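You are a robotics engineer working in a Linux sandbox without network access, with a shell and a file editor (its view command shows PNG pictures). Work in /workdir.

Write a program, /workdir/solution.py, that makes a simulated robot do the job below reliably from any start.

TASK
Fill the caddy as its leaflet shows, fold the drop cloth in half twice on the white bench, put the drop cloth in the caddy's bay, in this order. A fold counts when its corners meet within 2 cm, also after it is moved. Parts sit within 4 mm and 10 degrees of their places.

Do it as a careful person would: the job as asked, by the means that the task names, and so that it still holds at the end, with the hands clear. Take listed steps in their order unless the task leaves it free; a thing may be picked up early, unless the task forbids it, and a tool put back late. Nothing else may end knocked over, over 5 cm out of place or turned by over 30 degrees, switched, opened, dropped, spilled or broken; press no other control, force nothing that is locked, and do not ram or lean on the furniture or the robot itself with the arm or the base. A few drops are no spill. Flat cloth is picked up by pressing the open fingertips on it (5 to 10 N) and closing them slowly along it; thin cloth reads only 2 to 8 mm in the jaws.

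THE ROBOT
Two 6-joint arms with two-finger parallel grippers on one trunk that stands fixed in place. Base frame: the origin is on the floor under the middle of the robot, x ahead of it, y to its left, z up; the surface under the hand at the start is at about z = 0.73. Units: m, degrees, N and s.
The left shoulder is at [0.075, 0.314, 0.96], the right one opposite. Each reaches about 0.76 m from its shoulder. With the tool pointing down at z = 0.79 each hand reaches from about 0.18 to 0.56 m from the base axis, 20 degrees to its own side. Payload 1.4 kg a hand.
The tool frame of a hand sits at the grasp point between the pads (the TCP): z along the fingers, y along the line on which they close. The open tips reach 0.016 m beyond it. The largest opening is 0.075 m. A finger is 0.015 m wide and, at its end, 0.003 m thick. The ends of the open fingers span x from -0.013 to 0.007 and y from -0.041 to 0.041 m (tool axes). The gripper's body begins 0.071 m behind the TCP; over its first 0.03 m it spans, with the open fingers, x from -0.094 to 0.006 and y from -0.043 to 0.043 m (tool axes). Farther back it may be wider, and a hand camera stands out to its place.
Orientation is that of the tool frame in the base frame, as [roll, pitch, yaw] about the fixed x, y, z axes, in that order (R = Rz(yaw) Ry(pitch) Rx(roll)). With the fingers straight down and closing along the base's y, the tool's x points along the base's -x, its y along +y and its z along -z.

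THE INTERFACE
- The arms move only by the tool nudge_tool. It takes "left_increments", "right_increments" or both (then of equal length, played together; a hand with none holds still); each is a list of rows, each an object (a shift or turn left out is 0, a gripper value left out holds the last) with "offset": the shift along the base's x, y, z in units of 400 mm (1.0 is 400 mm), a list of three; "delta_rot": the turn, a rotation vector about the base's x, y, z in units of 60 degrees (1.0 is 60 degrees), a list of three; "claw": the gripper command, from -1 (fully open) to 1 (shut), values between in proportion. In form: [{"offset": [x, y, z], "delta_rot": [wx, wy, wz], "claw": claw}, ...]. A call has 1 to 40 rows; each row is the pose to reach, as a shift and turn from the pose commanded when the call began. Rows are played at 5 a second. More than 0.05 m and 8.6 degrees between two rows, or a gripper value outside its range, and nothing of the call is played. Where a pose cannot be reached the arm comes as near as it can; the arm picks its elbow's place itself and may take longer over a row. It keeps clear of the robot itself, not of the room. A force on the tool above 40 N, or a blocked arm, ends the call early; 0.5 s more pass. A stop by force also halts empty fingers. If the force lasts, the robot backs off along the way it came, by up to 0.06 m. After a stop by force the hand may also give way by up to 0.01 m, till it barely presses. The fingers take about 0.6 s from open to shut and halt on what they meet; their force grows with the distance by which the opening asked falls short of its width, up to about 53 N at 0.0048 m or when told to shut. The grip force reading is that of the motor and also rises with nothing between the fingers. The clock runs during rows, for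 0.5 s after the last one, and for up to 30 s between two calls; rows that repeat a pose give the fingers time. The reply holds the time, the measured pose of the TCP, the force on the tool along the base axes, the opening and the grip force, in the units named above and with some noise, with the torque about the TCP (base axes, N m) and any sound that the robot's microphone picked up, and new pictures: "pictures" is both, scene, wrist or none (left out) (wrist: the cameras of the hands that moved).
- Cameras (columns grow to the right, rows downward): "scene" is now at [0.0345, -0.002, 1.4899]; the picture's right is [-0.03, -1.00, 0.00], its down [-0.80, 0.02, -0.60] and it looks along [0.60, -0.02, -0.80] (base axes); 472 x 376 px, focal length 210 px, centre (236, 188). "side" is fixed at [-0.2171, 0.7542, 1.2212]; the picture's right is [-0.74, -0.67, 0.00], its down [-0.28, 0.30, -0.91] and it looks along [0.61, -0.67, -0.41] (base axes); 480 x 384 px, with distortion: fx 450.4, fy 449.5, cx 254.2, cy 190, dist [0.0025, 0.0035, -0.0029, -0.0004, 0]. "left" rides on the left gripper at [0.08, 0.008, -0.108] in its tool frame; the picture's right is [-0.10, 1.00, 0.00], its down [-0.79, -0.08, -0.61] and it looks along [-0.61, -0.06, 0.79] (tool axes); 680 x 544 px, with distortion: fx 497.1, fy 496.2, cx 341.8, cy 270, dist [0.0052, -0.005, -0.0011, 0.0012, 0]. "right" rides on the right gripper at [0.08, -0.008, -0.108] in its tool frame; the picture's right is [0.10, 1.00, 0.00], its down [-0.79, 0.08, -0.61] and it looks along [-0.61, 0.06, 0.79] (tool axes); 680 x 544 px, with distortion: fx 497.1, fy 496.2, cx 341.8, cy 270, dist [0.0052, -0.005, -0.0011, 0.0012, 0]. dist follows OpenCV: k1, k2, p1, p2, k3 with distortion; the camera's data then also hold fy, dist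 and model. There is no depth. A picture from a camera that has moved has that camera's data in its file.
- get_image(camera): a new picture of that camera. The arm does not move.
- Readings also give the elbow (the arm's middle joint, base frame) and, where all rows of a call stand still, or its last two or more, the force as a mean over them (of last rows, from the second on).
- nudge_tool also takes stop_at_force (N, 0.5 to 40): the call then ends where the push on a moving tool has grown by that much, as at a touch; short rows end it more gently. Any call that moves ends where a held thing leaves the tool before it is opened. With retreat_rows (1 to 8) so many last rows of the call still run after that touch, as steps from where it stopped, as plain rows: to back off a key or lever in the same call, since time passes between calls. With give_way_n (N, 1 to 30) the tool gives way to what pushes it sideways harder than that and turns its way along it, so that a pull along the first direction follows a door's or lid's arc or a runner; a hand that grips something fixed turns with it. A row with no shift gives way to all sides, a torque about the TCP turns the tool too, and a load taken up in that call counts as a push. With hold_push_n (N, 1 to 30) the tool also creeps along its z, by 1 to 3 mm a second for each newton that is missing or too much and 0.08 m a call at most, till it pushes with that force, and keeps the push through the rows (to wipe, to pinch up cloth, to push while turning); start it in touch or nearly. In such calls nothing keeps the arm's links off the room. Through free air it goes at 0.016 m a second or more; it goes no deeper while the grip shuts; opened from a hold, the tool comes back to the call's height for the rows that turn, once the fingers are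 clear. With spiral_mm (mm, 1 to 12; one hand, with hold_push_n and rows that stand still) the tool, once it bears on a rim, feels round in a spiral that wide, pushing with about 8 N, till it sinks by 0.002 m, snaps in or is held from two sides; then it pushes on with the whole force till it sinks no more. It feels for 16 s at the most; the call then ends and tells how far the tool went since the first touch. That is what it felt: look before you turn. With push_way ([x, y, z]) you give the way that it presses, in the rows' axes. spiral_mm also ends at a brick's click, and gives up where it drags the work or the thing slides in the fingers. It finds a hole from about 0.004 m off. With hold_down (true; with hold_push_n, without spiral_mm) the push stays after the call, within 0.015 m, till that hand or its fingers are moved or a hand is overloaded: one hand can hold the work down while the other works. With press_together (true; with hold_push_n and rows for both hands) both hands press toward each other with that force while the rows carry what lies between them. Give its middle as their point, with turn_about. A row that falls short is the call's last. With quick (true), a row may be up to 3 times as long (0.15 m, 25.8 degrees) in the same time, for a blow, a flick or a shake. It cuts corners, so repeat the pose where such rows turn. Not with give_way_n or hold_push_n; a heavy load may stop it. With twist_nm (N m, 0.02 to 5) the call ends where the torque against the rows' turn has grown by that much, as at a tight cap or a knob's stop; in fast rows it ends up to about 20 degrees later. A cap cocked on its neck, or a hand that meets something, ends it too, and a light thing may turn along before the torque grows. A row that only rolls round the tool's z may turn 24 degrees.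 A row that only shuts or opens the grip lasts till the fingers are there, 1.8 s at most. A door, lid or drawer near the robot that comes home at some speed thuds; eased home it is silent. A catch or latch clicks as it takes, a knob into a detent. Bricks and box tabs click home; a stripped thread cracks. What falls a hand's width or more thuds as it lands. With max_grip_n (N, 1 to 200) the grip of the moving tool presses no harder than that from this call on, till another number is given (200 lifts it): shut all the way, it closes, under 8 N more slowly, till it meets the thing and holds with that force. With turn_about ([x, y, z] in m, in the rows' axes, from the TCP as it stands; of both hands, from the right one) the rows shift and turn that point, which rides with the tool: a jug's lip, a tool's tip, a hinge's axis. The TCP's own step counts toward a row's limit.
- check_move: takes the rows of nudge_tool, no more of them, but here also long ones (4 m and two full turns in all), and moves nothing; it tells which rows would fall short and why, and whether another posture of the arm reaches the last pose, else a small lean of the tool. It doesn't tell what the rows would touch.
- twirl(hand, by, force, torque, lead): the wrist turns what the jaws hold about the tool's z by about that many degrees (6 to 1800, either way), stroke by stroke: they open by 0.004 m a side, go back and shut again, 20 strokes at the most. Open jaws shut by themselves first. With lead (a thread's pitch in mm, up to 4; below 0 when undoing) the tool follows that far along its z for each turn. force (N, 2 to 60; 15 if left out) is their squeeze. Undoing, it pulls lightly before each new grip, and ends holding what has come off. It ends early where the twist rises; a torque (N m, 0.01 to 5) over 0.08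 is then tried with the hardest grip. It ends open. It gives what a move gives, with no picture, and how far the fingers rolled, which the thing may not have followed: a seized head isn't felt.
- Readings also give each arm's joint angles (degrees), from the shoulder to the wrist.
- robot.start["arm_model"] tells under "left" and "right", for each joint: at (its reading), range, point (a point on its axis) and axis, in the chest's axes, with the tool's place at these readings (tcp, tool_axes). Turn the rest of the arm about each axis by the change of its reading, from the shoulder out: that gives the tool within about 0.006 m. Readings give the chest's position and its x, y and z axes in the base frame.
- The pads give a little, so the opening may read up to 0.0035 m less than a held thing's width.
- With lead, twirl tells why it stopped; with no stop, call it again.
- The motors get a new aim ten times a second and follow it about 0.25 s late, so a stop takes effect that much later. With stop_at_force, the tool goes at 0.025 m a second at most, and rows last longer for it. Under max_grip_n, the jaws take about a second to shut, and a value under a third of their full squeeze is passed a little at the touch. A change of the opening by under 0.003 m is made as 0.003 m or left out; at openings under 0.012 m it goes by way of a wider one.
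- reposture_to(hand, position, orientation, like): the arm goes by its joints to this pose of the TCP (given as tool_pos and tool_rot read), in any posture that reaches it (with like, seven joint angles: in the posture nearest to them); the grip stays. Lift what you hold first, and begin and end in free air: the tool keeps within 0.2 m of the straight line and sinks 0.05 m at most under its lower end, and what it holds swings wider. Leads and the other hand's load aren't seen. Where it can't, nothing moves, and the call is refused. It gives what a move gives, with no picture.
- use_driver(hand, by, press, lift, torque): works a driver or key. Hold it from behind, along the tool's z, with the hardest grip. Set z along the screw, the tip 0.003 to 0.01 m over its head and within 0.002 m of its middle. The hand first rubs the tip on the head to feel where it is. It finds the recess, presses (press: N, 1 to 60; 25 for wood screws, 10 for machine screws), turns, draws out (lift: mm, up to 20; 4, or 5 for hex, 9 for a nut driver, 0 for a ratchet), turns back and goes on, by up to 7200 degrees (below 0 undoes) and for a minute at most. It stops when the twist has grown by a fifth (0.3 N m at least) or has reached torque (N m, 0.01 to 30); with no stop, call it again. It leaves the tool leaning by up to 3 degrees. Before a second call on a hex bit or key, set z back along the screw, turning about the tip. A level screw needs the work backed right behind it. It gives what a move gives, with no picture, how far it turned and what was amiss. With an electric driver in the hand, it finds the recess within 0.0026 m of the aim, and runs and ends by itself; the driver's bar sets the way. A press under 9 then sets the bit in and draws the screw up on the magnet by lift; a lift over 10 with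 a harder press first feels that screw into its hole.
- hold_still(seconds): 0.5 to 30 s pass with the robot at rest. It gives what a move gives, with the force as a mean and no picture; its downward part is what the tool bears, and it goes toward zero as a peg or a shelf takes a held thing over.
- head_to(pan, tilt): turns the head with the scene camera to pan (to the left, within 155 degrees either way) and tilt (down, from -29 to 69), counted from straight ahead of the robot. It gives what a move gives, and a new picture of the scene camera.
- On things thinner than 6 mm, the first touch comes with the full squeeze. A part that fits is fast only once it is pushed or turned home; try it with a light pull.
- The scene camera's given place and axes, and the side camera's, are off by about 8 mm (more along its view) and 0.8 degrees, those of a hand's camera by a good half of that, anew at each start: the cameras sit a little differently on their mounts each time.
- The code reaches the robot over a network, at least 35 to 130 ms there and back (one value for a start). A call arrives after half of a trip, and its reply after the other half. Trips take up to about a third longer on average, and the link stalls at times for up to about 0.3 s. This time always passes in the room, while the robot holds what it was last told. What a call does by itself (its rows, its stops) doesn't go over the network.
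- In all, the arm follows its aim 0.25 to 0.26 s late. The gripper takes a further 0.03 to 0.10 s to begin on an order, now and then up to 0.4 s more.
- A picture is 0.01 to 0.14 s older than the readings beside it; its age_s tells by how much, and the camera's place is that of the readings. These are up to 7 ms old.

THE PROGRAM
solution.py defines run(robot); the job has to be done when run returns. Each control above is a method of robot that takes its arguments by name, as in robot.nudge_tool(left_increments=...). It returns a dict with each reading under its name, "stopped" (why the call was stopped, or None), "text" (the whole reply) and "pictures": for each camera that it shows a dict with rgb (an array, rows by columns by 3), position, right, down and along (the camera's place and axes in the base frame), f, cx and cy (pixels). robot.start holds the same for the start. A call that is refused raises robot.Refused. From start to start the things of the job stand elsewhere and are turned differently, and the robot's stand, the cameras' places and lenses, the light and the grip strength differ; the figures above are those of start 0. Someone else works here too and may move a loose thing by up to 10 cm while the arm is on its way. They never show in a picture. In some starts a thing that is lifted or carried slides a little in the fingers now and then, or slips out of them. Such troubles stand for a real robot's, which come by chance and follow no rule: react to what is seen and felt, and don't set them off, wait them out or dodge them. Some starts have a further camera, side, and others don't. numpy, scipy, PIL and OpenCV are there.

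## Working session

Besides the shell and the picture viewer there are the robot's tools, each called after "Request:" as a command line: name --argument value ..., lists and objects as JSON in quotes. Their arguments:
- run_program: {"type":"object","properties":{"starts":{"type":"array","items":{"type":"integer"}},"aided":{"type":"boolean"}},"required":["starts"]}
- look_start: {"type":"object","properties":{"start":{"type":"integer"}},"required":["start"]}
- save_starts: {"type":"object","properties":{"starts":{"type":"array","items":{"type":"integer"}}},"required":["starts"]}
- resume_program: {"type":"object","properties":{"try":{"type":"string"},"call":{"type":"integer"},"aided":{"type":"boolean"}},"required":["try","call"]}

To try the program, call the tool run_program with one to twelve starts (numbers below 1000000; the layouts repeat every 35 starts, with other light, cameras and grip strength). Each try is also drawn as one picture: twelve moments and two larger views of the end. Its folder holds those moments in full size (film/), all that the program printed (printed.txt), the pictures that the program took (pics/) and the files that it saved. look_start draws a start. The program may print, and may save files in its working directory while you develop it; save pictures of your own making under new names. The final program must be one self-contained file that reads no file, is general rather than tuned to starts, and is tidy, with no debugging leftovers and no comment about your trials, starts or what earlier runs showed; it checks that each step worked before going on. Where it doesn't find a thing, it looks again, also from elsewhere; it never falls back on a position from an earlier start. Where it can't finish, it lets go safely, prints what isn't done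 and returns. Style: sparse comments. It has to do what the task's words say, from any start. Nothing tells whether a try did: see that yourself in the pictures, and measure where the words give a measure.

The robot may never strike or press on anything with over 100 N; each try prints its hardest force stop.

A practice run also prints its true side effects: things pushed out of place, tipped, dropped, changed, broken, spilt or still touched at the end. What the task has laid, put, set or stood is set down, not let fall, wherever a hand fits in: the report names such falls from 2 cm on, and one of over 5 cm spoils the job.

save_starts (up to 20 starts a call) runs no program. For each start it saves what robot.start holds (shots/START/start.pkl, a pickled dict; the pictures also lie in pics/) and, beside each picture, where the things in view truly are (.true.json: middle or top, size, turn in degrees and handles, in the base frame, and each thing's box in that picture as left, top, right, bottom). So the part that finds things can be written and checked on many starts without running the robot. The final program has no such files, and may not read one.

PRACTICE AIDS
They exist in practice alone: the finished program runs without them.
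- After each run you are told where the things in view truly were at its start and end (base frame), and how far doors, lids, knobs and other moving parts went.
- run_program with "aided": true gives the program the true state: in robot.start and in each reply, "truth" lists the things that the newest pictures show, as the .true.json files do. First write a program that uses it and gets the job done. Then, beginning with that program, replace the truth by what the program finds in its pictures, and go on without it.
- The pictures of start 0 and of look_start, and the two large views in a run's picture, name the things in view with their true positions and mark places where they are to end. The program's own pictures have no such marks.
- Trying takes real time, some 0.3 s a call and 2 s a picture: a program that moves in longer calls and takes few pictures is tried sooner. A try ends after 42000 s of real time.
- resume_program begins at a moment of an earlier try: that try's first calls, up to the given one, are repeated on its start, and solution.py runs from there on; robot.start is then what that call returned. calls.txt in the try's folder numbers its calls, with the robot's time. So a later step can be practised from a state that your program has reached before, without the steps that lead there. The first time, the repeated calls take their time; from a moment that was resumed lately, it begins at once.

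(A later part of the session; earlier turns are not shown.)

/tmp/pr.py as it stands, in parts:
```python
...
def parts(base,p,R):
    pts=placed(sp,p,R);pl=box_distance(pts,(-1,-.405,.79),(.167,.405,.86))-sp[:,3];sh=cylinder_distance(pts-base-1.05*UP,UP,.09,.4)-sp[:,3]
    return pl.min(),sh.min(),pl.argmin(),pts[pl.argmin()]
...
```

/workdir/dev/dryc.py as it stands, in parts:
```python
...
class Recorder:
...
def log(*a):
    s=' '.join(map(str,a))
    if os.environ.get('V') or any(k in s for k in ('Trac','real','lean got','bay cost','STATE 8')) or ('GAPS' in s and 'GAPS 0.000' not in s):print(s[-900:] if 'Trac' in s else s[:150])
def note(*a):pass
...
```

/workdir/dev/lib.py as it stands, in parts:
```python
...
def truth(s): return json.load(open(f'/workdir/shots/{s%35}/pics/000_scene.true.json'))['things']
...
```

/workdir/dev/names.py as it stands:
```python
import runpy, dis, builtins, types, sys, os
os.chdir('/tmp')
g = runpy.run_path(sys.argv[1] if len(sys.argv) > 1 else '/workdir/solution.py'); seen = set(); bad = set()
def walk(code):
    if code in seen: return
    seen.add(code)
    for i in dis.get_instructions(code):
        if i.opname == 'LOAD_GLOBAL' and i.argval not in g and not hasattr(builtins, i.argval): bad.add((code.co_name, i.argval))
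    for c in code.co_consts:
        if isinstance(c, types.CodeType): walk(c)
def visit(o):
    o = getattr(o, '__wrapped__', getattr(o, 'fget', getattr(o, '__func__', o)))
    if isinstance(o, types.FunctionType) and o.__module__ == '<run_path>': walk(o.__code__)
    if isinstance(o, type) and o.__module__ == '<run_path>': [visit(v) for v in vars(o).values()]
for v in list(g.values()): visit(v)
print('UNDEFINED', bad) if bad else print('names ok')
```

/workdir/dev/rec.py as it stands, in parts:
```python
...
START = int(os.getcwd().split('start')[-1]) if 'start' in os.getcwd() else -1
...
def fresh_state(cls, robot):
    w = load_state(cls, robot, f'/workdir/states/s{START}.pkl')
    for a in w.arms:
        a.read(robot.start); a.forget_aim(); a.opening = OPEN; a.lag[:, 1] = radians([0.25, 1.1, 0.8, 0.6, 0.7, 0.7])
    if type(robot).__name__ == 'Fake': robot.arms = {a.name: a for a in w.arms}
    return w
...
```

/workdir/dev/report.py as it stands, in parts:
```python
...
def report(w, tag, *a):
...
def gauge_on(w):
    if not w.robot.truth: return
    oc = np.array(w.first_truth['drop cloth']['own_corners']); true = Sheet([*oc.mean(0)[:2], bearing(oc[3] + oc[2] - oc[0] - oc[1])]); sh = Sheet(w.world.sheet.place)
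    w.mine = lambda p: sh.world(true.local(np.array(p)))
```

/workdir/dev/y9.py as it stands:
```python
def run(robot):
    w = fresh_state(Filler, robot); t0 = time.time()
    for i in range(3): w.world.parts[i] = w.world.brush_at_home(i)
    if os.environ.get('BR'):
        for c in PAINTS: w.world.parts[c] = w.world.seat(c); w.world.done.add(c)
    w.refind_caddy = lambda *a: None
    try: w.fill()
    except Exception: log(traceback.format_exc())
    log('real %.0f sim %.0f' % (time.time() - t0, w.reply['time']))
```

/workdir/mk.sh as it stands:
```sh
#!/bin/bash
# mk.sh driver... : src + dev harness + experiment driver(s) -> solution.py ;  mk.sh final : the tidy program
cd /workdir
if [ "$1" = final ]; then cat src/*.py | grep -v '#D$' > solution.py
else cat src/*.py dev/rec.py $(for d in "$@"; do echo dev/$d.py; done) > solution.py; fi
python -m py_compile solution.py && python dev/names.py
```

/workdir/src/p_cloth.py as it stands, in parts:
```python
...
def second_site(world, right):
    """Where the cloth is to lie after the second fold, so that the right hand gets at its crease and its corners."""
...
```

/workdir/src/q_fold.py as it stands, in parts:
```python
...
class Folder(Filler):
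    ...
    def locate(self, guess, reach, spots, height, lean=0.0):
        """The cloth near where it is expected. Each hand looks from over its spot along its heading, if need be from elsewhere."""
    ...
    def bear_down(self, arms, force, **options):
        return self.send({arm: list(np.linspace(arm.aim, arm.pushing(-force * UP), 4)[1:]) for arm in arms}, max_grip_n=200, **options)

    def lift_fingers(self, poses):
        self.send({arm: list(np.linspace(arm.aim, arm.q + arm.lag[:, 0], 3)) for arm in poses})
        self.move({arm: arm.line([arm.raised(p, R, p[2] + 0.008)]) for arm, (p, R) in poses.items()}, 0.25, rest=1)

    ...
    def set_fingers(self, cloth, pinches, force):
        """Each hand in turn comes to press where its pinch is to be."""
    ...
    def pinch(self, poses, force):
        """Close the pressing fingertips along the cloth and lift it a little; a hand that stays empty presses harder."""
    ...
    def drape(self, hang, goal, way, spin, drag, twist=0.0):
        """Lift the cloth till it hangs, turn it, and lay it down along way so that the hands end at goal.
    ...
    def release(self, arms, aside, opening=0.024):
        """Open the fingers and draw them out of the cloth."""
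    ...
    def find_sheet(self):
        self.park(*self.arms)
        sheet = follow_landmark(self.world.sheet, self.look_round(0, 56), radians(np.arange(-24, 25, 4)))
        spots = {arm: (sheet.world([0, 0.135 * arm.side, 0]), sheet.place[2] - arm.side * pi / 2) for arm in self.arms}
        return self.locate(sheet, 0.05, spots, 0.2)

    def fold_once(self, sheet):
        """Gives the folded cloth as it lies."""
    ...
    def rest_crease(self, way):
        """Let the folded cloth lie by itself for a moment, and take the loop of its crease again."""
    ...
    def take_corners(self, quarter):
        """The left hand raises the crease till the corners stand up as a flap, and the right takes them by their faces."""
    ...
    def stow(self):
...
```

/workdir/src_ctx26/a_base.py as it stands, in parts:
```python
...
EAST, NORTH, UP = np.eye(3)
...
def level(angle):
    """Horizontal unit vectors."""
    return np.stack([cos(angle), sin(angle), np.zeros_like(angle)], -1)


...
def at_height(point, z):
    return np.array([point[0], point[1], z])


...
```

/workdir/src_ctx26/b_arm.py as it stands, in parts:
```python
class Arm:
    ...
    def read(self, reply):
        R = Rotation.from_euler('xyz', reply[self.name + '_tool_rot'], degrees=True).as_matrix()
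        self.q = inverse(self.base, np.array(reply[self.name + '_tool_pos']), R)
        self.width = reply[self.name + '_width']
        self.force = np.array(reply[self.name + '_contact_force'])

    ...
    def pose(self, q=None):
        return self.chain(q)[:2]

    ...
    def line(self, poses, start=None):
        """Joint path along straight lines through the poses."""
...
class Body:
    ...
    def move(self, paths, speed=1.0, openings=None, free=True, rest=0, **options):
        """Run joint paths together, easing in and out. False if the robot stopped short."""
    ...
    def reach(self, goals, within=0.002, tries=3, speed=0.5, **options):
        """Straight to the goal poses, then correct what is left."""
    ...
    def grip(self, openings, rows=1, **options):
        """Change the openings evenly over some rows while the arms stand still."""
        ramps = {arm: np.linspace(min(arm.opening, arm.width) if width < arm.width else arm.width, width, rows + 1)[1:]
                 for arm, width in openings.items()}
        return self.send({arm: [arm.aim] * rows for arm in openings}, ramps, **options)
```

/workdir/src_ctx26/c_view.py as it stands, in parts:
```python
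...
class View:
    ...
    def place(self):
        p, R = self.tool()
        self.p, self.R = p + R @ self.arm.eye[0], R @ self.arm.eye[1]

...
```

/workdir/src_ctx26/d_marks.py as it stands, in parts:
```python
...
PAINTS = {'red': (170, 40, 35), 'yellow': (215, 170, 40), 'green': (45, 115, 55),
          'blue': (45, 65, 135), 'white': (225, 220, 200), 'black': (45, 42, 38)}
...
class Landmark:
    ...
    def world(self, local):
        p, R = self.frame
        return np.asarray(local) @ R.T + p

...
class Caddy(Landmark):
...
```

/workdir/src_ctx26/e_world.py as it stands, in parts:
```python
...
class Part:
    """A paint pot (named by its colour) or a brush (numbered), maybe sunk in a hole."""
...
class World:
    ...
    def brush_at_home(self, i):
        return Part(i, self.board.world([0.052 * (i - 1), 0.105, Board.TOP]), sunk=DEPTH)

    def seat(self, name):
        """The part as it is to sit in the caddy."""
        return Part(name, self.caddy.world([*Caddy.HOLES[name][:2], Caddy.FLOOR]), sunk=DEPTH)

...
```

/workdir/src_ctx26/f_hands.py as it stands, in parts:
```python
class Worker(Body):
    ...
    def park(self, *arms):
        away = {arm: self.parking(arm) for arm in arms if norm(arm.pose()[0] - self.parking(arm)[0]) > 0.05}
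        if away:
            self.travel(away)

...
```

```bash
cd /workdir; cat dev/rec.py; cat dev/x22.py | head -60; cat dev/dc.sh; cat /tmp/p1.py; cat /tmp/sub.py
```

```text
# ---- development harness (not part of the final program)
import os, pickle, time, traceback
np.set_printoptions(precision=4, suppress=True, linewidth=170)
START = int(os.getcwd().split('start')[-1]) if 'start' in os.getcwd() else -1
_LOG = None; LIMIT = 1e9
def log(*a):
    global _LOG
    if _LOG is None: _LOG = open('log.txt', 'w') if START >= 0 else __import__('sys').stdout
    print(*a, file=_LOG, flush=True)
class Recorder:
    def __init__(s, robot):
        s._r = robot; s.start = robot.start; s.Refused = robot.Refused; s.n = 0
        s.f = open('calls.pkl', 'wb'); s._dump('start', {}, robot.start); s.truth = {}; s._truth(robot.start)
    def _truth(s, r):
        t = r.get('truth') or []
        if isinstance(t, dict): t = t.get('things', [])
        if t: s.fresh = t
        for x in t: s.truth[x['name']] = x
    def _dump(s, name, k, r):
        r = dict(r)
        if r.get('pictures'): r['pictures'] = {c: {**p, 'rgb': cv2.imencode('.png', np.asarray(p['rgb']), [cv2.IMWRITE_PNG_COMPRESSION, 1])[1]} for c, p in r['pictures'].items()}
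        pickle.dump((name, k, r), s.f); s.f.flush()
    def __getattr__(s, name):
        def call(**k):
            r = getattr(s._r, name)(**k); s.n += 1; s._dump(name, k, r); s._truth(r)
            if r.get('time', 0) > LIMIT: raise TimeoutError
            return r
        return call
def state_of(w):
    return dict(arms=[{k: v for k, v in a.__dict__.items()} for a in w.arms], marks=[m.place for m in (w.world.caddy, w.world.board, w.world.sheet)],
                parts={k: (p.foot, p.axis) for k, p in w.world.parts.items()}, done=w.world.done)
def dump_state(w, name='state'):
    pickle.dump(state_of(w), open(f'{name}.pkl', 'wb')); log('state', name, 'after call', w.robot.n)
def load_state(cls, robot, path):
    d = pickle.load(open(path, 'rb')); w = cls.__new__(cls); w.robot = robot; w.reply = robot.start; w.sightings = []
    w.left, w.right = w.arms = Arm.__new__(Arm), Arm.__new__(Arm)
    for a, s in zip(w.arms, d['arms']): a.__dict__.update({'tilt': np.array([-.002 * s['side'], .015, 0]), 'attempt': None, 'failures': [], 'shyness': 0, **s})
    w.world = World(*(k(p) for k, p in zip((Caddy, Board, Sheet), d['marks'])), w.arms)
    w.world.parts = {k: Part(k, *v) for k, v in d['parts'].items()}; w.world.done = d['done']
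    return w
def corners_now(w, cams=('scene', 'side')):
    for c in cams:
        try: w.robot.get_image(camera=c)
        except Exception: pass
    t = w.robot.truth.get('drop cloth', {}); return np.array(t.get('own_corners', np.zeros((4, 3)))), t.get('top_z'), t.get('lies_open')
def note(w, tag, *arms):
    for a in arms or w.arms:
        p, R = a.pose(); log(w.robot.n, tag, a.name, 'p', p, 'pitch %.1f' % np.degrees(np.arccos(-R[2, 2])), 'F', a.force, 'w %.4f g %.1f' % (a.width, w.reply[a.name + '_grip_force']), 'stop', w.reply['stopped'])
STIFF = np.array([80, 80, 80, 10, 10, 10.])
def push_aim(a, F):
    p, R, o, ax = forward(a.base, a.q + a.offsets); tau = np.cross(ax, p + R[:, 2] * .014 - o) @ F
    return a.q + a.lag[:, 0] + tau / STIFF + a.lag[:, 1] * np.clip(tau / STIFF / a.lag[:, 1], -1, 1)
def fresh_state(cls, robot):
    w = load_state(cls, robot, f'/workdir/states/s{START}.pkl')
    for a in w.arms:
        a.read(robot.start); a.forget_aim(); a.opening = OPEN; a.lag[:, 1] = radians([0.25, 1.1, 0.8, 0.6, 0.7, 0.7])
    if type(robot).__name__ == 'Fake': robot.arms = {a.name: a for a in w.arms}
    return w
if 'Fake' not in globals(): Fake = int
exec(open('/workdir/dev/report.py').read())
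import json
STARTS = [1, 2, 3, 5, 7, 8, 10, 12, 13, 15, 16, 19]
VARY = {}
_src = open('/workdir/src/p_cloth.py').read(); exec(_src[_src.index('def fit_attitudes'):_src.index('def first_site')].replace('lacks.max() < 0.004', 'lacks.max() < 0.012').replace('max_nfev=40', 'max_nfev=25'))
ZERO = dict(pull=0, tilt=0, leanL=0, leanR=0, rollL=0, rollR=0, yawL=0, skew=0, depth=30, speed=.25)
def draw(rng):
    u = rng.uniform
    return dict(pull=u(-8, 9), tilt=u(-20, 20), leanL=u(-18, 8), leanR=u(-12, 8), rollL=u(-20, 35), rollR=u(-20, 35), yawL=u(-20, 20), skew=u(-35, 35), depth=u(10, 48), speed=np.exp(u(np.log(.1), np.log(.7))))
class Scan(Folder):
    def state(s):
        (pl, al), (pr, ar) = present(s.left), present(s.right); u = unit(at_height(pr - pl, 0)); v = s.way
        return np.r_[1000 * (norm(pl - pr) - s.span), 1000 * (pl - pr)[2], np.degrees([wrap(al[0] - bearing(u)), al[1:] @ u[:2], -al[1:] @ v[:2], wrap(ar[0] - bearing(-u)), -ar[1:] @ u[:2], -ar[1:] @ v[:2]])]
    def grab_base(s):
        (pl, al), (pr, ar) = present(s.left), present(s.right); u = unit(at_height(pr - pl, 0)); s.span = norm(at_height(pr - pl, 0))
        s.base = {s.left: (wrap(al[0] - bearing(u)), al[1:] @ u[:2]), s.right: (wrap(ar[0] - bearing(-u)), -ar[1:] @ u[:2])}
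    def corners(s):
        c = true_corners(s)
        return np.zeros((4, 3)) if c is None else 1000 * (c - c.mean(0)) @ np.c_[s.u, s.way, UP]
    def result(s, tag, V, st, hang):
        c = s.corners(); sp = max(norm(p - q) for p in c for q in c)
        e, xo = (c[3] - c[0] + c[2] - c[1])[:2] / 2
        log('   SCAN', json.dumps(dict(tag=tag, n=s.robot.n, V=V, state=np.round(st, 1).tolist(), hang=hang.round(1).tolist(), laid=c.round(1).tolist(), e=-e, xo=xo, spread=sp, w=[a.width for a in s.arms])))
        return -e, xo, sp
    def redrape(s, tag, hang, goal, drag, V):
        way, u = s.way, s.u
        begin, top = goal - (hang + drag + 0.02) * way, BENCH + hang + 0.024
        low = top + abs(V['tilt']) / 2000
        bent = at_height(begin + 0.04 * way + 0.04 * np.tan(radians(V['skew'])) * u, top - 0.012 - V['depth'] / 1000); end = at_height(goal, BENCH + 0.009)
        cs = np.array([end, at_height(goal - .4 * hang * way, BENCH + .5 * hang), at_height(goal - .8 * hang * way, BENCH + .9 * hang), at_height(begin, low + .008), at_height(begin, low - .012), *np.linspace(bent, end, 5)])
        odd = np.array([0, .4, .8, 1, 1, 1, .7, .4, .2, 0]); tips, wishes = {}, {}
        for arm, k in ((s.left, 'L'), (s.right, 'R')):
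            inward = u * arm.side; yaw0, lean0 = s.base[arm]
            t = cs - np.outer(s.span / 2 + odd * V['pull'] / 2000, inward) + np.outer(odd * V['tilt'] / 2000 * arm.side, UP)
            roll = radians(odd * V['roll' + k] + 35 * np.array([1, .6, .2, 0, 0, 0, .25, .5, .75, 1]))
            lean = np.outer(lean0 + radians(odd * V['lean' + k]), inward) - np.outer(roll, way)
            w = np.c_[unwound(arm, t[4], bearing(inward) + yaw0) + radians(odd * V['yawL']) * (k == 'L'), lean[:, :2]]
            t[0], w[0] = present(arm); w[:, 0] = w[0, 0] + wrap(w[:, 0] - w[0, 0]); tips[arm], wishes[arm] = t, w
        poses = s.plan(tips, wishes, np.array([(10, 10, 10)] + [(.8, .4, .4)] * 2 + [(1.6, 1.2, 1.2)] * 3 + [(.8, .4, .4)] * 4), 0)
        s.move({a: a.line(list(zip(p, R))[1:4]) for a, (p, R) in poses.items()}, .6, rest=2)
        s.move({a: a.line([(p[4], R[4])]) for a, (p, R) in poses.items()}, .25, rest=2)
        st, hung = s.state(), s.corners()
        s.move({a: a.line([(p[5], R[5])]) for a, (p, R) in poses.items()}, V['speed'])
        s.move({a: a.line(list(zip(p, R))[6:]) for a, (p, R) in poses.items()}, .45, rest=1)
        if min(a.width for a in s.arms) < EMPTY: raise Trouble('slipped')
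        return s.result(tag, V, st, hung)
    def drape(s, hang, goal, way, spin, drag):
        first = hang > .15; s.grab_base(); s.way = way
        super().drape(hang, goal, way, spin, drag)
        s.u = unit(at_height(present(s.right)[0] - present(s.left)[0], 0)); s.u = unit(s.u - (s.u @ way) * way)
        tag = 'one' if first else 'two'; e, xo, sp = s.result(tag + '0', ZERO, np.zeros(8), np.zeros((4, 3)))
        if not first and sp > 70: raise Trouble('no catch')
        tried = []
        for i in range(7 if first else 12):
            V = draw(s.rng) if first or i not in (0, 11) else ZERO
            try: e, xo, sp = s.redrape(tag, hang, goal, drag, V)
            except Trouble as t:
                log('   >> skip', t)
                if 'room' not in str(t) and 'reach' not in str(t): raise
                continue
#!/bin/bash
# dc.sh driver : dry run of a cloth driver on ten starts
cd /workdir; export OMP_NUM_THREADS=1
timeout 550 python dev/dryc.py $1 ${A:-1 2 3 7 10 19} > /tmp/a.txt 2>&1 & timeout 550 python dev/dryc.py $1 ${B:-5 8 12 13 15 16} > /tmp/b.txt 2>&1; wait
cat /tmp/a.txt /tmp/b.txt | grep -v "${HIDE:-GAPS 0.00[0-3]}" | grep -v '^ *File\|^ *[~^]\|^Trace\|^$' | grep -v 'GAPS sidle 0.0[2-9]\|GAPS sidle 0.[1-9]' | sed 's/np.int64//g' | tr -s ' ' | tr '\n' ';' | sed 's/--/\n--/g; s/GAPS //g'
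exec(open('/workdir/dev/lib.py').read())
import re
ims=[]
for S in (1,2,7,8,12):
    L=open(f'runs/036_start{S}/log.txt').read().split('located Half')[1]
    ns=[int(x) for x in re.findall(r'>> (\d+) t\d+ pinched',L)]
    C=calls(f'036_start{S}')
    row=[]
    for n in (ns+ns)[:2]:
        k=next(k for k in range(n,n+4) if 'left' in (C[k][2].get('pictures') or {}))
        im=bgr(decode(C[k][2])['pictures']['left']['rgb'])[60:300,180:520][::-1,::-1].astype(np.float32)
        im=np.clip((im-np.percentile(im,2))*255/(np.percentile(im,99.5)-np.percentile(im,2)),0,255).astype(np.uint8)
        im=cv2.resize(im,None,fx=1.2,fy=1.2,interpolation=cv2.INTER_CUBIC);cv2.putText(im,f'{S} {k}',(5,20),0,.6,(0,0,255),2);row.append(im)
    ims.append(np.vstack(row))
cv2.imwrite('/tmp/s.png',np.hstack(ims))
def sub(p,*pairs):
    s=open(p).read()
    for a,b in pairs:
        assert s.count(a)==1,(p,a,s.count(a))
        s=s.replace(a,b)
    open(p,'w').write(s)
```

```bash
cd /workdir; cat src/e_world.py; sed -n '/^class Sheet/,/^def /p' src/d_marks.py | head -150
```

```text
# ----------------------------------------------------------- room to move

DEPTH = 0.018
WRIST_SPHERES = slice(10, 13)


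class Part:
    """A paint pot (named by its colour) or a brush (numbered), maybe sunk in a hole."""

    def __init__(self, name, foot, axis=UP, sunk=0):
        self.name, self.foot, self.axis = name, np.array(foot, float), np.array(axis, float)
        self.is_pot, self.sunk = name in PAINTS, sunk
        self.radius, self.length = (0.015, 0.044) if self.is_pot else (0.007, 0.098)

    def __str__(self):
        return f'the {self.name} pot' if self.is_pot else f'brush {self.name + 1}'

    @property
    def upright(self):
        return self.axis[2] > 0.8

    @property
    def middle(self):
        return self.along(self.length / 2)

    def along(self, distance):
        return self.foot + np.multiply.outer(distance, self.axis)

    def moved(self, p, R):
        return Part(self.name, R @ self.foot + p, R @ self.axis, self.sunk)

    def seen_from(self, p, R):
        return Part(self.name, (self.foot - p) @ R, self.axis @ R, self.sunk)

    def reversed(self):
        return Part(self.name, self.along(self.length), -self.axis)

    def levelled(self):
        """Exactly standing or lying, if it nearly is."""
        axis = unit(self.axis * ([0, 0, 1] if abs(self.axis[2]) > 0.99 else [1, 1, 0] if abs(self.axis[2]) < 0.1 else 1))
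        return Part(self.name, self.middle - axis * self.length / 2, axis, self.sunk)

    def distance(self, points):
        return cylinder_distance(points - self.middle, self.axis, self.radius, self.length)

    def spheres(self):
        centres = self.along(np.linspace(self.radius, self.length - self.radius, int(self.length / self.radius)))
        return np.c_[centres, np.full(len(centres), 1.1 * self.radius)]


def outside(*excesses):
    return np.sqrt(sum(np.maximum(e, 0) ** 2 for e in excesses)) + np.minimum(reduce(np.maximum, excesses), 0)


def box_distance(points, low, high):
    return outside(*(np.maximum(a - x, x - b) for x, a, b in zip(np.moveaxis(points, -1, 0), low, high)))


def cylinder_distance(offsets, axis, radius, length):
    axial = offsets @ axis
    radial = np.sqrt(np.abs(np.einsum('...i,...i', offsets, offsets) - axial ** 2))
    return outside(radial - radius, np.abs(axial) - length / 2)


@cache
def hand_spheres(width):
    """The hand as spheres (x, y, z, radius) in the tool frame."""
    spheres = [(80, 0, -108, 24), (45, 0, -125, 14), (-44, 0, -120, 34), (-44, 0, -165, 42)]
    spheres += [(x, y, -86, 17) for x in (-79, -55, -31, -8) for y in (-42, -14, 14, 42)]
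    for z, front, thick in ((15, -5, 3), (8, -10, 4.5), (0, -17, 5.5), (-8, -24, 7), (-17, -32, 9), (-28, -42, 14),
                            (-40, -53, 19), (-52, -66, 24), (-64, -82, 24)):
        pad = [(x, 0) for x in np.linspace(front, 6.5, 2 + int(-front / 11))]
        back = [(6.5, thick), (front / 2, 0.7 * thick), (front, 0.3 * thick)]
        spheres += [(x, side * (500 * width + y), z, 0.5) for x, y in pad + back for side in (1, -1)]
    return np.array(spheres) / 1000


def placed(spheres, p, R):
    return spheres[:, :3] @ R.mT + p[..., None, :]


class World:
    """What is known about the bench."""

    def __init__(self, caddy, board, sheet, arms=()):
        self.arms = arms
        self.caddy, self.board, self.sheet = self.landmarks = caddy, board, sheet
        self.parts = {i: self.brush_at_home(i) for i in range(3)}
        self.done = set()

    def brush_at_home(self, i):
        return Part(i, self.board.world([0.052 * (i - 1), 0.105, Board.TOP]), sunk=DEPTH)

    def seat(self, name):
        """The part as it is to sit in the caddy."""
        return Part(name, self.caddy.world([*Caddy.HOLES[name][:2], Caddy.FLOOR]), sunk=DEPTH)

    def regions(self, points):
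        """Which points lie over the bench, the cloth, the board and the caddy."""
        sheet, board, caddy = (mark.local(points)[..., :2] for mark in (self.sheet, self.board, self.caddy))
        bench = (np.abs(points[..., 0] - self.sheet.place[0]) < 0.27) & (np.abs(points[..., 1] + 0.1) < 0.7)
        return bench, *((np.abs(at) < half).all(-1) for at, half in ((sheet, Sheet.HALF), (board, (0.075, 0.145)), (caddy, (0.105, 0.188))))

    def floor(self, points):
        bench, sheet, board, caddy = self.regions(points)
        block = caddy & (self.caddy.local(points)[..., 1] < -0.078)
        return BENCH + np.select([block, caddy, board, sheet, bench], [Caddy.TOP, Caddy.FLOOR, Board.TOP, 0.001, 0], np.nan)

    def albedo(self, points):
        """The colour of the ground as a multiple of the bench's."""
        bench, sheet, board, caddy = (region[..., None] for region in self.regions(points))
        bench = bench & (points[..., 1:2] < self.board.place[1] + 0.15)
        return np.select([caddy, board, sheet, bench], np.array(
            [(0.8, 0.69, 0.53), (0.77, 0.63, 0.44), (1.22, 1.19, 1.11), (1, 1, 1)]), np.nan)

    def distance(self, points, skip=()):
        """From points to the nearest thing other than the bench top; exact up to some centimetres."""
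        def near(centre, radius):
            return box_distance(centre, low, high) < radius + 0.07

        flat = points.reshape(-1, 3).T.copy()
        low, high = flat.min(1, initial=9), flat.max(1, initial=-9)
        sheet = self.sheet.local(points)
        gaps = [np.maximum(0.82 * (Sheet.HALF[0] + 0.02 + 0.7 * sheet[..., 2] - sheet[..., 0]), np.abs(sheet[..., 1] + 0.03) - 0.27)]
        if near(self.caddy.frame[0], 0.215):
            at = self.caddy.local(points)
            gaps += [np.maximum(box_distance(at, (-0.105, -0.078, -1), (0.105, 0.188, Caddy.RIM)),
                                -box_distance(at, (-0.1, -0.073, Caddy.FLOOR), (0.1, 0.183, 1))),
                     box_distance(at, (-0.105, -0.188, -1), (0.105, -0.078, Caddy.TOP))]
        if near(self.board.frame[0], 0.165):
            at = self.board.local(points)
            gaps += [box_distance(at, (-0.075, -0.145, -1), (0.075, 0.145, Board.TOP)),
                     box_distance(at, (-0.067, 0.09, -1), (0.067, 0.12, 0.03))]
        gaps += [part.distance(points) for name, part in self.parts.items() if name not in skip and near(part.middle, 0.03)]
        return reduce(np.minimum, gaps)

    def clearance(self, spheres, p, R, skip=()):
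        points = placed(spheres, p, R)
        return (np.minimum(self.distance(points, skip), points[..., 2] - BENCH + 0.004) - spheres[:, 3]).min(-1)


def arm_spheres(posture, width):
    """Centres and radii of spheres that cover an arm, for one or many postures."""
    p, R, (_, shoulder, elbow, knuckle, wrist, _), axes = posture
    knob = elbow + 0.06 * unit(np.cross(knuckle - elbow, axes[2]))
    links = [(a + t * (b - a), r) for a, b, r in ((shoulder, elbow, 0.04), (knob, knuckle, 0.035)) for t in (0.2, 0.4, 0.6, 0.8)]
    links += [(elbow, 0.075), (knob, 0.048), (knuckle, 0.045), (wrist, 0.04), (wrist + 0.06 * axes[4], 0.038)]
    hand = hand_spheres(width)
    hand = hand[(hand[:, 3] > 0.01) | (np.arange(len(hand)) % 7 == 0)]
    centres = np.concatenate([np.stack([centre for centre, _ in links], -2), placed(hand, p, R)], -2)
    return centres, np.r_[[r for _, r in links], hand[:, 3]]


def arms_gap(postures, width):
    """Room between the arms: the lesser of the true one and the one that the robot reckons with."""
    gaps = []
    for true in (0, 1):
        (a, ra), (b, rb) = (arm_spheres(arm.chain(q) if true else forward(arm.base, q), width) for arm, q in postures.items())
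        squares = (a * a).sum(-1)[..., None] + (b * b).sum(-1)[..., None, :] - 2 * a @ b.mT
        gaps.append((np.sqrt(np.abs(squares)) - ra[:, None] - rb).min((-1, -2)))
    return np.minimum(*gaps)


def trunk_clearance(arm, spheres, p, R):
    """Distance to the robot's own trunk: the lesser of the true one and the one that the robot reckons with."""
    points = np.array([placed(spheres, p, R) + 0.004 * EAST, placed(spheres, *forward(arm.base, arm.joints(p, R))[:2])])
    plate = box_distance(points, (-1, -0.405, 0.79), (0.167, 0.405, 0.86))
    shoulder = cylinder_distance(points - arm.base - 1.05 * UP, UP, 0.09, 0.4)
    return (np.minimum(plate, shoulder) - spheres[:, 3]).min((0, -1)) - arm.shyness
class Sheet(Landmark):
    """The cloth while it lies open."""
    HALF, STRIPES = np.array([0.1995, 0.1472]), [(0.0276, 0.034), (0.0416, 0.048)]
    SPOTS = [(-109.3, -24.4, 3.1, TEAL), (-93, -3.6, 2.6, GREY), (-89, -24.7, 5.2, OCHRE), (-73.5, 102.3, 3, GREY),
             (-59.4, -2.5, 5.7, GREY), (-21.6, 6.9, 4.8, TEAL), (6.7, -75.2, 4.4, TEAL), (82.5, -29.8, 5.4, OCHRE), (96.7, -83.4, 4.4, OCHRE)]

    def spots(self, count=9, origin=0.0015 * UP):
        """The paint spots printed on the cloth."""
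        return Edges.join([Edges.circle(np.array([x, y, 0]) / 1000 + origin, radius / 1000, 12, CREAM - paint)
                           for x, y, radius, paint in self.SPOTS[:count]])

    def lines(self, eye):
        x, y = self.HALF
        far = eye[2] > 0.6
        parts = box_outline(eye, (-x, -y, 0.001), (x, y, 0.001), CLOTH_EDGE, 0.03 if far else 0.015)
        step = (60, 35, -10) if far else CREAM - STRIPE
        for outer, inner in [(0.0276, 0.048)] if far else self.STRIPES:
            for low, high in ((x - inner, x - outer), (outer - x, inner - x)):
                parts += stripe_outline(eye, (low, -y, 0.0015), (high, y, 0.0015), step, 0.01 if far else 0.024)
        return Edges.join(parts)

    def shape(self, eye):
        return self.lines(eye) if eye[2] > 0.6 else Edges.join([self.lines(eye), self.spots()])


class Half(Sheet):
    """The cloth folded once, from the middle of its open edge; x runs to the crease."""

    def spots(self):
        return super().spots(6, (self.HALF[0], 0, 0.004))

    def lines(self, eye):
        length, y = self.HALF
        parts = box_outline(eye, (0, -y, 0.001), (length - 0.004, y, 0.0035), CLOTH_EDGE, 0.015)
        for low, high in self.STRIPES:
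            parts += stripe_outline(eye, (low, -y, 0.0035), (high, y, 0.0035), CREAM - STRIPE, 0.012)
        return Edges.join(parts)


class Quarter(Landmark):
    """The corners of the cloth folded twice; x runs to the first crease and y to the second."""

    def __init__(self, place, floor=0):
        super().__init__(place)
        self.floor = floor

    def shape(self, eye):
        low, top, step = self.floor + 0.003, self.floor + 0.007, (-30, -45, -55) if self.floor else CLOTH_EDGE
        parts = [Edges.line((0, 0, low), (0.12, 0, low), 24, step), Edges.line((0, 0.06, low), (0, 0, low), 14, step)]
        for near, far in Sheet.STRIPES:
            end, outer, _, inner, tip, *_ = stripe_outline(eye, (near, 0, top), (far, 0.045, top), CREAM - STRIPE, 0.005)
            parts += [end, outer, inner] + [tip] * 4
        return Edges.join(parts)


class Patch(Landmark):
    """The cloth's lines close to a point, and its spots some way round it."""

    def __init__(self, cloth, view, centre):
        super().__init__(cloth.place)
        self.near = Edges.join([edges[norm(edges.points - cloth.local(centre), axis=1) < reach]
                                for edges, reach in ((cloth.lines(cloth.local(view.p)), 0.06), (cloth.spots(), 0.17))])

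    def shape(self, eye):
        return self.near


def sweep(mark, views, reach, step, yaws, gap):
```

```bash
cd /workdir; cat > dev/x23.py <<'E'
exec(open('/workdir/dev/report.py').read())
STARTS = [0, 1, 2, 3, 4, 6, 7, 8, 9, 11, 12, 18]
A_, B_, C_, D_ = dict(d=.08, F=0, to=0, keep=0), dict(d=.08, F=4, to=.022, keep=0), dict(d=.055, F=6, to=0, keep=1), dict(d=.055, F=0, to=0, keep=0)
VARY = {0: A_, 2: A_, 11: A_, 1: B_, 7: B_, 9: B_, 3: C_, 8: C_, 6: C_, 4: D_, 12: D_, 18: D_}
class Ridge(Folder):
    def fold_again(self, half):
        V = self.V; log('   VAR', V)
        site = second_site(self.world, self.right)
        yaw, way = site.place[2], level(site.place[2] + pi / 2)
        left, right = self.arms
        pinches = {right: ((0.178, -0.0005, 0.003), pi, 28, 0.043), left: ((V['d'], -0.0003, 0.002), 0, 32 if V['d'] > .06 else 27, 0.044 if not V['keep'] else .0405)}
        poses = self.set_fingers(half, pinches, 9)
        p, R = poses[left]; touch = left.pose()[0][2]; note(self, 'pressed', left); log('   plan z', p[2])
        self.lift_fingers({left: poses[left]})
        self.pinch({right: poses[right]}, 9)
        if V['F']:
            self.move({left: left.line([(p - 0.004 * UP, R)])}, 0.15, free=False); self.bear_down([left], V['F'], pictures='wrist')
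        else:
            self.reach({left: (at_height(p, touch + 0.003), R)}, 0.001, 2, speed=0.15, pictures='wrist')
        note(self, 'astride', left)
        self.grip({left: V['to']}, 6 if V['to'] == 0 else 4); note(self, 'squeezed', left)
        self.lift_fingers({left: (p, R)})
        report(self, 'pinched')
        inset = V['d']
        if not V['keep']:
            inset = 0.019; back = (inset - V['d']) * level(half.place[2])
            self.grip({left: 0.034}, 3)
            self.move({left: left.line([(at_height(p + back, touch + 0.008), R)])}, 0.3)
            self.reach({left: (at_height(p + back, touch + 0.004), R)}, 0.001, 2, speed=0.15, pictures='wrist'); note(self, 'astride', left)
            report(self, 'led')
            self.grip({left: 0}, 5)
            self.move({left: left.line([(p + back + 0.008 * UP, R)])}, 0.2, rest=1)
            report(self, 'pinched')
        self.drape(0.128, site.world([0.082 + inset / 2, 0.135, 0]), way, yaw - half.place[2], 0.025)
        self.release([right], way)
        self.rest_crease(way)
        return self.locate(site, 0.025, {self.right: (site.world([-0.025, -0.035, 0]), yaw + 0.7)}, 0.1, 0.3)
def run(robot):
    w = fresh_state(Ridge, Recorder(robot)); w.first_truth = dict(w.robot.truth); gauge_on(w); t0 = time.time(); w.V = VARY[START]
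    w.world.parts = {('seat', name): w.world.seat(name) for name in Caddy.HOLES} | {i: w.world.brush_at_home(i) for i in range(3)}
    for c in PAINTS:
        t = w.robot.truth.get(c + ' paint pot')
        if t and not isinstance(robot, Fake): w.world.parts[c] = Part(c, w.mine(t['centre']) - [0, 0, .022])
    if isinstance(robot, Fake): w.world.parts = {name: w.world.seat(name) for name in Caddy.HOLES}
    try:
        quarter = w.fold_again(w.fold_once(w.find_sheet()))
        w.take_corners(quarter); w.stow(); w.park(*w.arms)
    except Exception: log(traceback.format_exc()); print('ERR')
    finally: log('real %.0f sim %.0f' % (time.time() - t0, w.reply['time']))
E
cat dev/dryc.py; A="0 2 11 1 7 9" B="3 8 6 4 12 18" dev/dc.sh x23 | cut -c1-900
```

```text
# dry run of a cloth driver with an ideal robot: dryc.py driver start...
exec(open('/workdir/dev/lib.py').read());exec(open('/workdir/dev/fake.py').read());exec(open('/workdir/dev/rec.py').read())
class Recorder:
    def __new__(c,r):return r
exec(open(f'/workdir/dev/{sys.argv[1]}.py').read())
Arm.learn=lambda *a:None
follow_landmark=lambda g,*a:g
fit_landmark=lambda g,*a:(g,1.)
find_landmark=lambda g,v,r:(g,1.)
fingertips_on=lambda *a:None
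_t=Fake.nudge_tool
def _n(s,**k):
    r=_t(s,**k)
    for h in('left','right'):r[h+'_width']=s.r[h+'_width']=max(.0045,r[h+'_width'])
    return r
Fake.nudge_tool=_n
Worker.picture=lambda s,a:None
def log(*a):
    s=' '.join(map(str,a))
    if os.environ.get('V') or any(k in s for k in ('Trac','real','lean got','bay cost','STATE 8')) or ('GAPS' in s and 'GAPS 0.000' not in s):print(s[-900:] if 'Trac' in s else s[:150])
def note(*a):pass
for START in map(int,sys.argv[2:]):
    print('--',START);run(Fake(START))

-- 0; SITE 0.390 0.100 -65 cost 5.29; STATE 8 [251, -7, 23, -2, 1, 5, 15, 10]; SITE 0.340 -0.045 -7 cost 1.05; STATE 8 [143, 14, 1, 37, 3, -38, -3, -3]; cost 0.77;real 20 sim 199;
-- 2; SITE 0.330 0.030 -50 cost 1.07; STATE 8 [248, -3, 7, 11, -5, 3, 17, 11]; SITE 0.355 -0.015 -15 cost 0.95; STATE 8 [148, 12, -5, 36, 4, -33, 10, -10]; cost 1.19;real 17 sim 189;
-- 11; SITE 0.345 0.040 -50 cost 1.00; STATE 8 [248, -4, 4, 11, -4, 3, 16, 11]; SITE 0.340 -0.045 -7 cost 1.05; STATE 8 [145, 13, -2, 35, 4, -38, 2, -5]; 0.030 ((8), (11)) -2/14 -16/13 -23/21 -31/22; cost 0.98;real 12 sim 187;
-- 1; SITE 0.300 0.000 -50 cost 0.97; STATE 8 [245, -2, 0, 13, -4, 3, 16, 11]; SITE 0.340 -0.045 -7 cost 1.05; STATE 8 [150, 13, -3, 36, 3, -37, -1, -7]; 0.011 ((8), (11)) 5/18 -16/25 -24/33 -50/8; cost 0.63;real 13 sim 186;
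-- 7; SITE 0.315 0.070 -50 cost 1.15; STATE 8 [248, -3, 8, 6, -5, 4, 15, 10]; SITE 0.340 0.000 -15 cost 1.01; STATE 8 [145, 13, -4, 34, 3, -32, 5, -9]; cost 0.84;real 12 sim 187;
-- 9; SITE 0.330 0.060 -50 cost 2.69; STATE 8 [248, -4, 9, 9, -3, 3, 16, 10]; SITE 0.340 -0.015 -15 cost 0.80; STATE 8 [148, 10, 10, 29, 11, -36, 15, -20]; cost 0.80;real 15 sim 189;
-- 3; SITE 0.375 0.070 -70 cost 4.56; STATE 8 [251, -5, 25, 1, -7, 1, 8, 10]; SITE 0.340 0.000 -15 cost 0.82; STATE 8 [117, -3, -3, 46, 9, -32, 11, -11]; cost 0.64;real 16 sim 191;
-- 8; SITE 0.360 0.090 -65 cost 2.86; STATE 8 [249, -7, 21, 0, 0, 3, 17, 10]; SITE 0.340 -0.045 -7 cost 1.05; STATE 8 [114, 14, -3, 49, 9, -43, 3, -10]; cost 0.80;real 16 sim 181;
-- 6; SITE 0.375 0.020 -55 cost 1.74; STATE 8 [249, -4, 10, 8, -7, 2, 18, 9]; SITE 0.355 0.000 -15 cost 0.95; STATE 8 [116, 14, -6, 45, 11, -33, 8, -12]; 0.008 ((8), (11)) -8/17 14/17 -4/2 -26/10; cost 0.90;real 16 sim 184;
-- 4; SITE 0.330 0.100 -45 cost 1.63; STATE 8 [246, -4, 10, 7, -3, 4, 16, 10]; SITE 0.355 -0.015 -15 cost 0.97; STATE 8 [147, 11, -11, 30, 4, -34, 11, -13]; 0.005 ((8), (11)) -6/17 -1/6 -2/6 -17/18; cost 0.80;real 14 sim 188;
-- 12; SITE 0.345 0.070 -50 cost 1.00; STATE 8 [248, -4, 9, 9, -3, 2, 17, 11]; SITE 0.340 -0.045 -7 cost 1.05; STATE 8 [149, 14, 4, 42, 9, -41, -4, -4]; cost 0.87;real 13 sim 187;
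-- 18; SITE 0.360 0.030 -50 cost 1.58; STATE 8 [254, 7, 6, 6, -8, 4, 8, 9]; SITE 0.340 0.015 -7 cost 0.71; STATE 8 [153, 12, -5, 33, 6, -33, 9, -13]; 0.006 ((8), (11)) 8/21 20/26 14/24 11/39; cost 0.85;real 21 sim 192;
```

```bash
cd /workdir; ./mk.sh x23
```

```text
names ok
```

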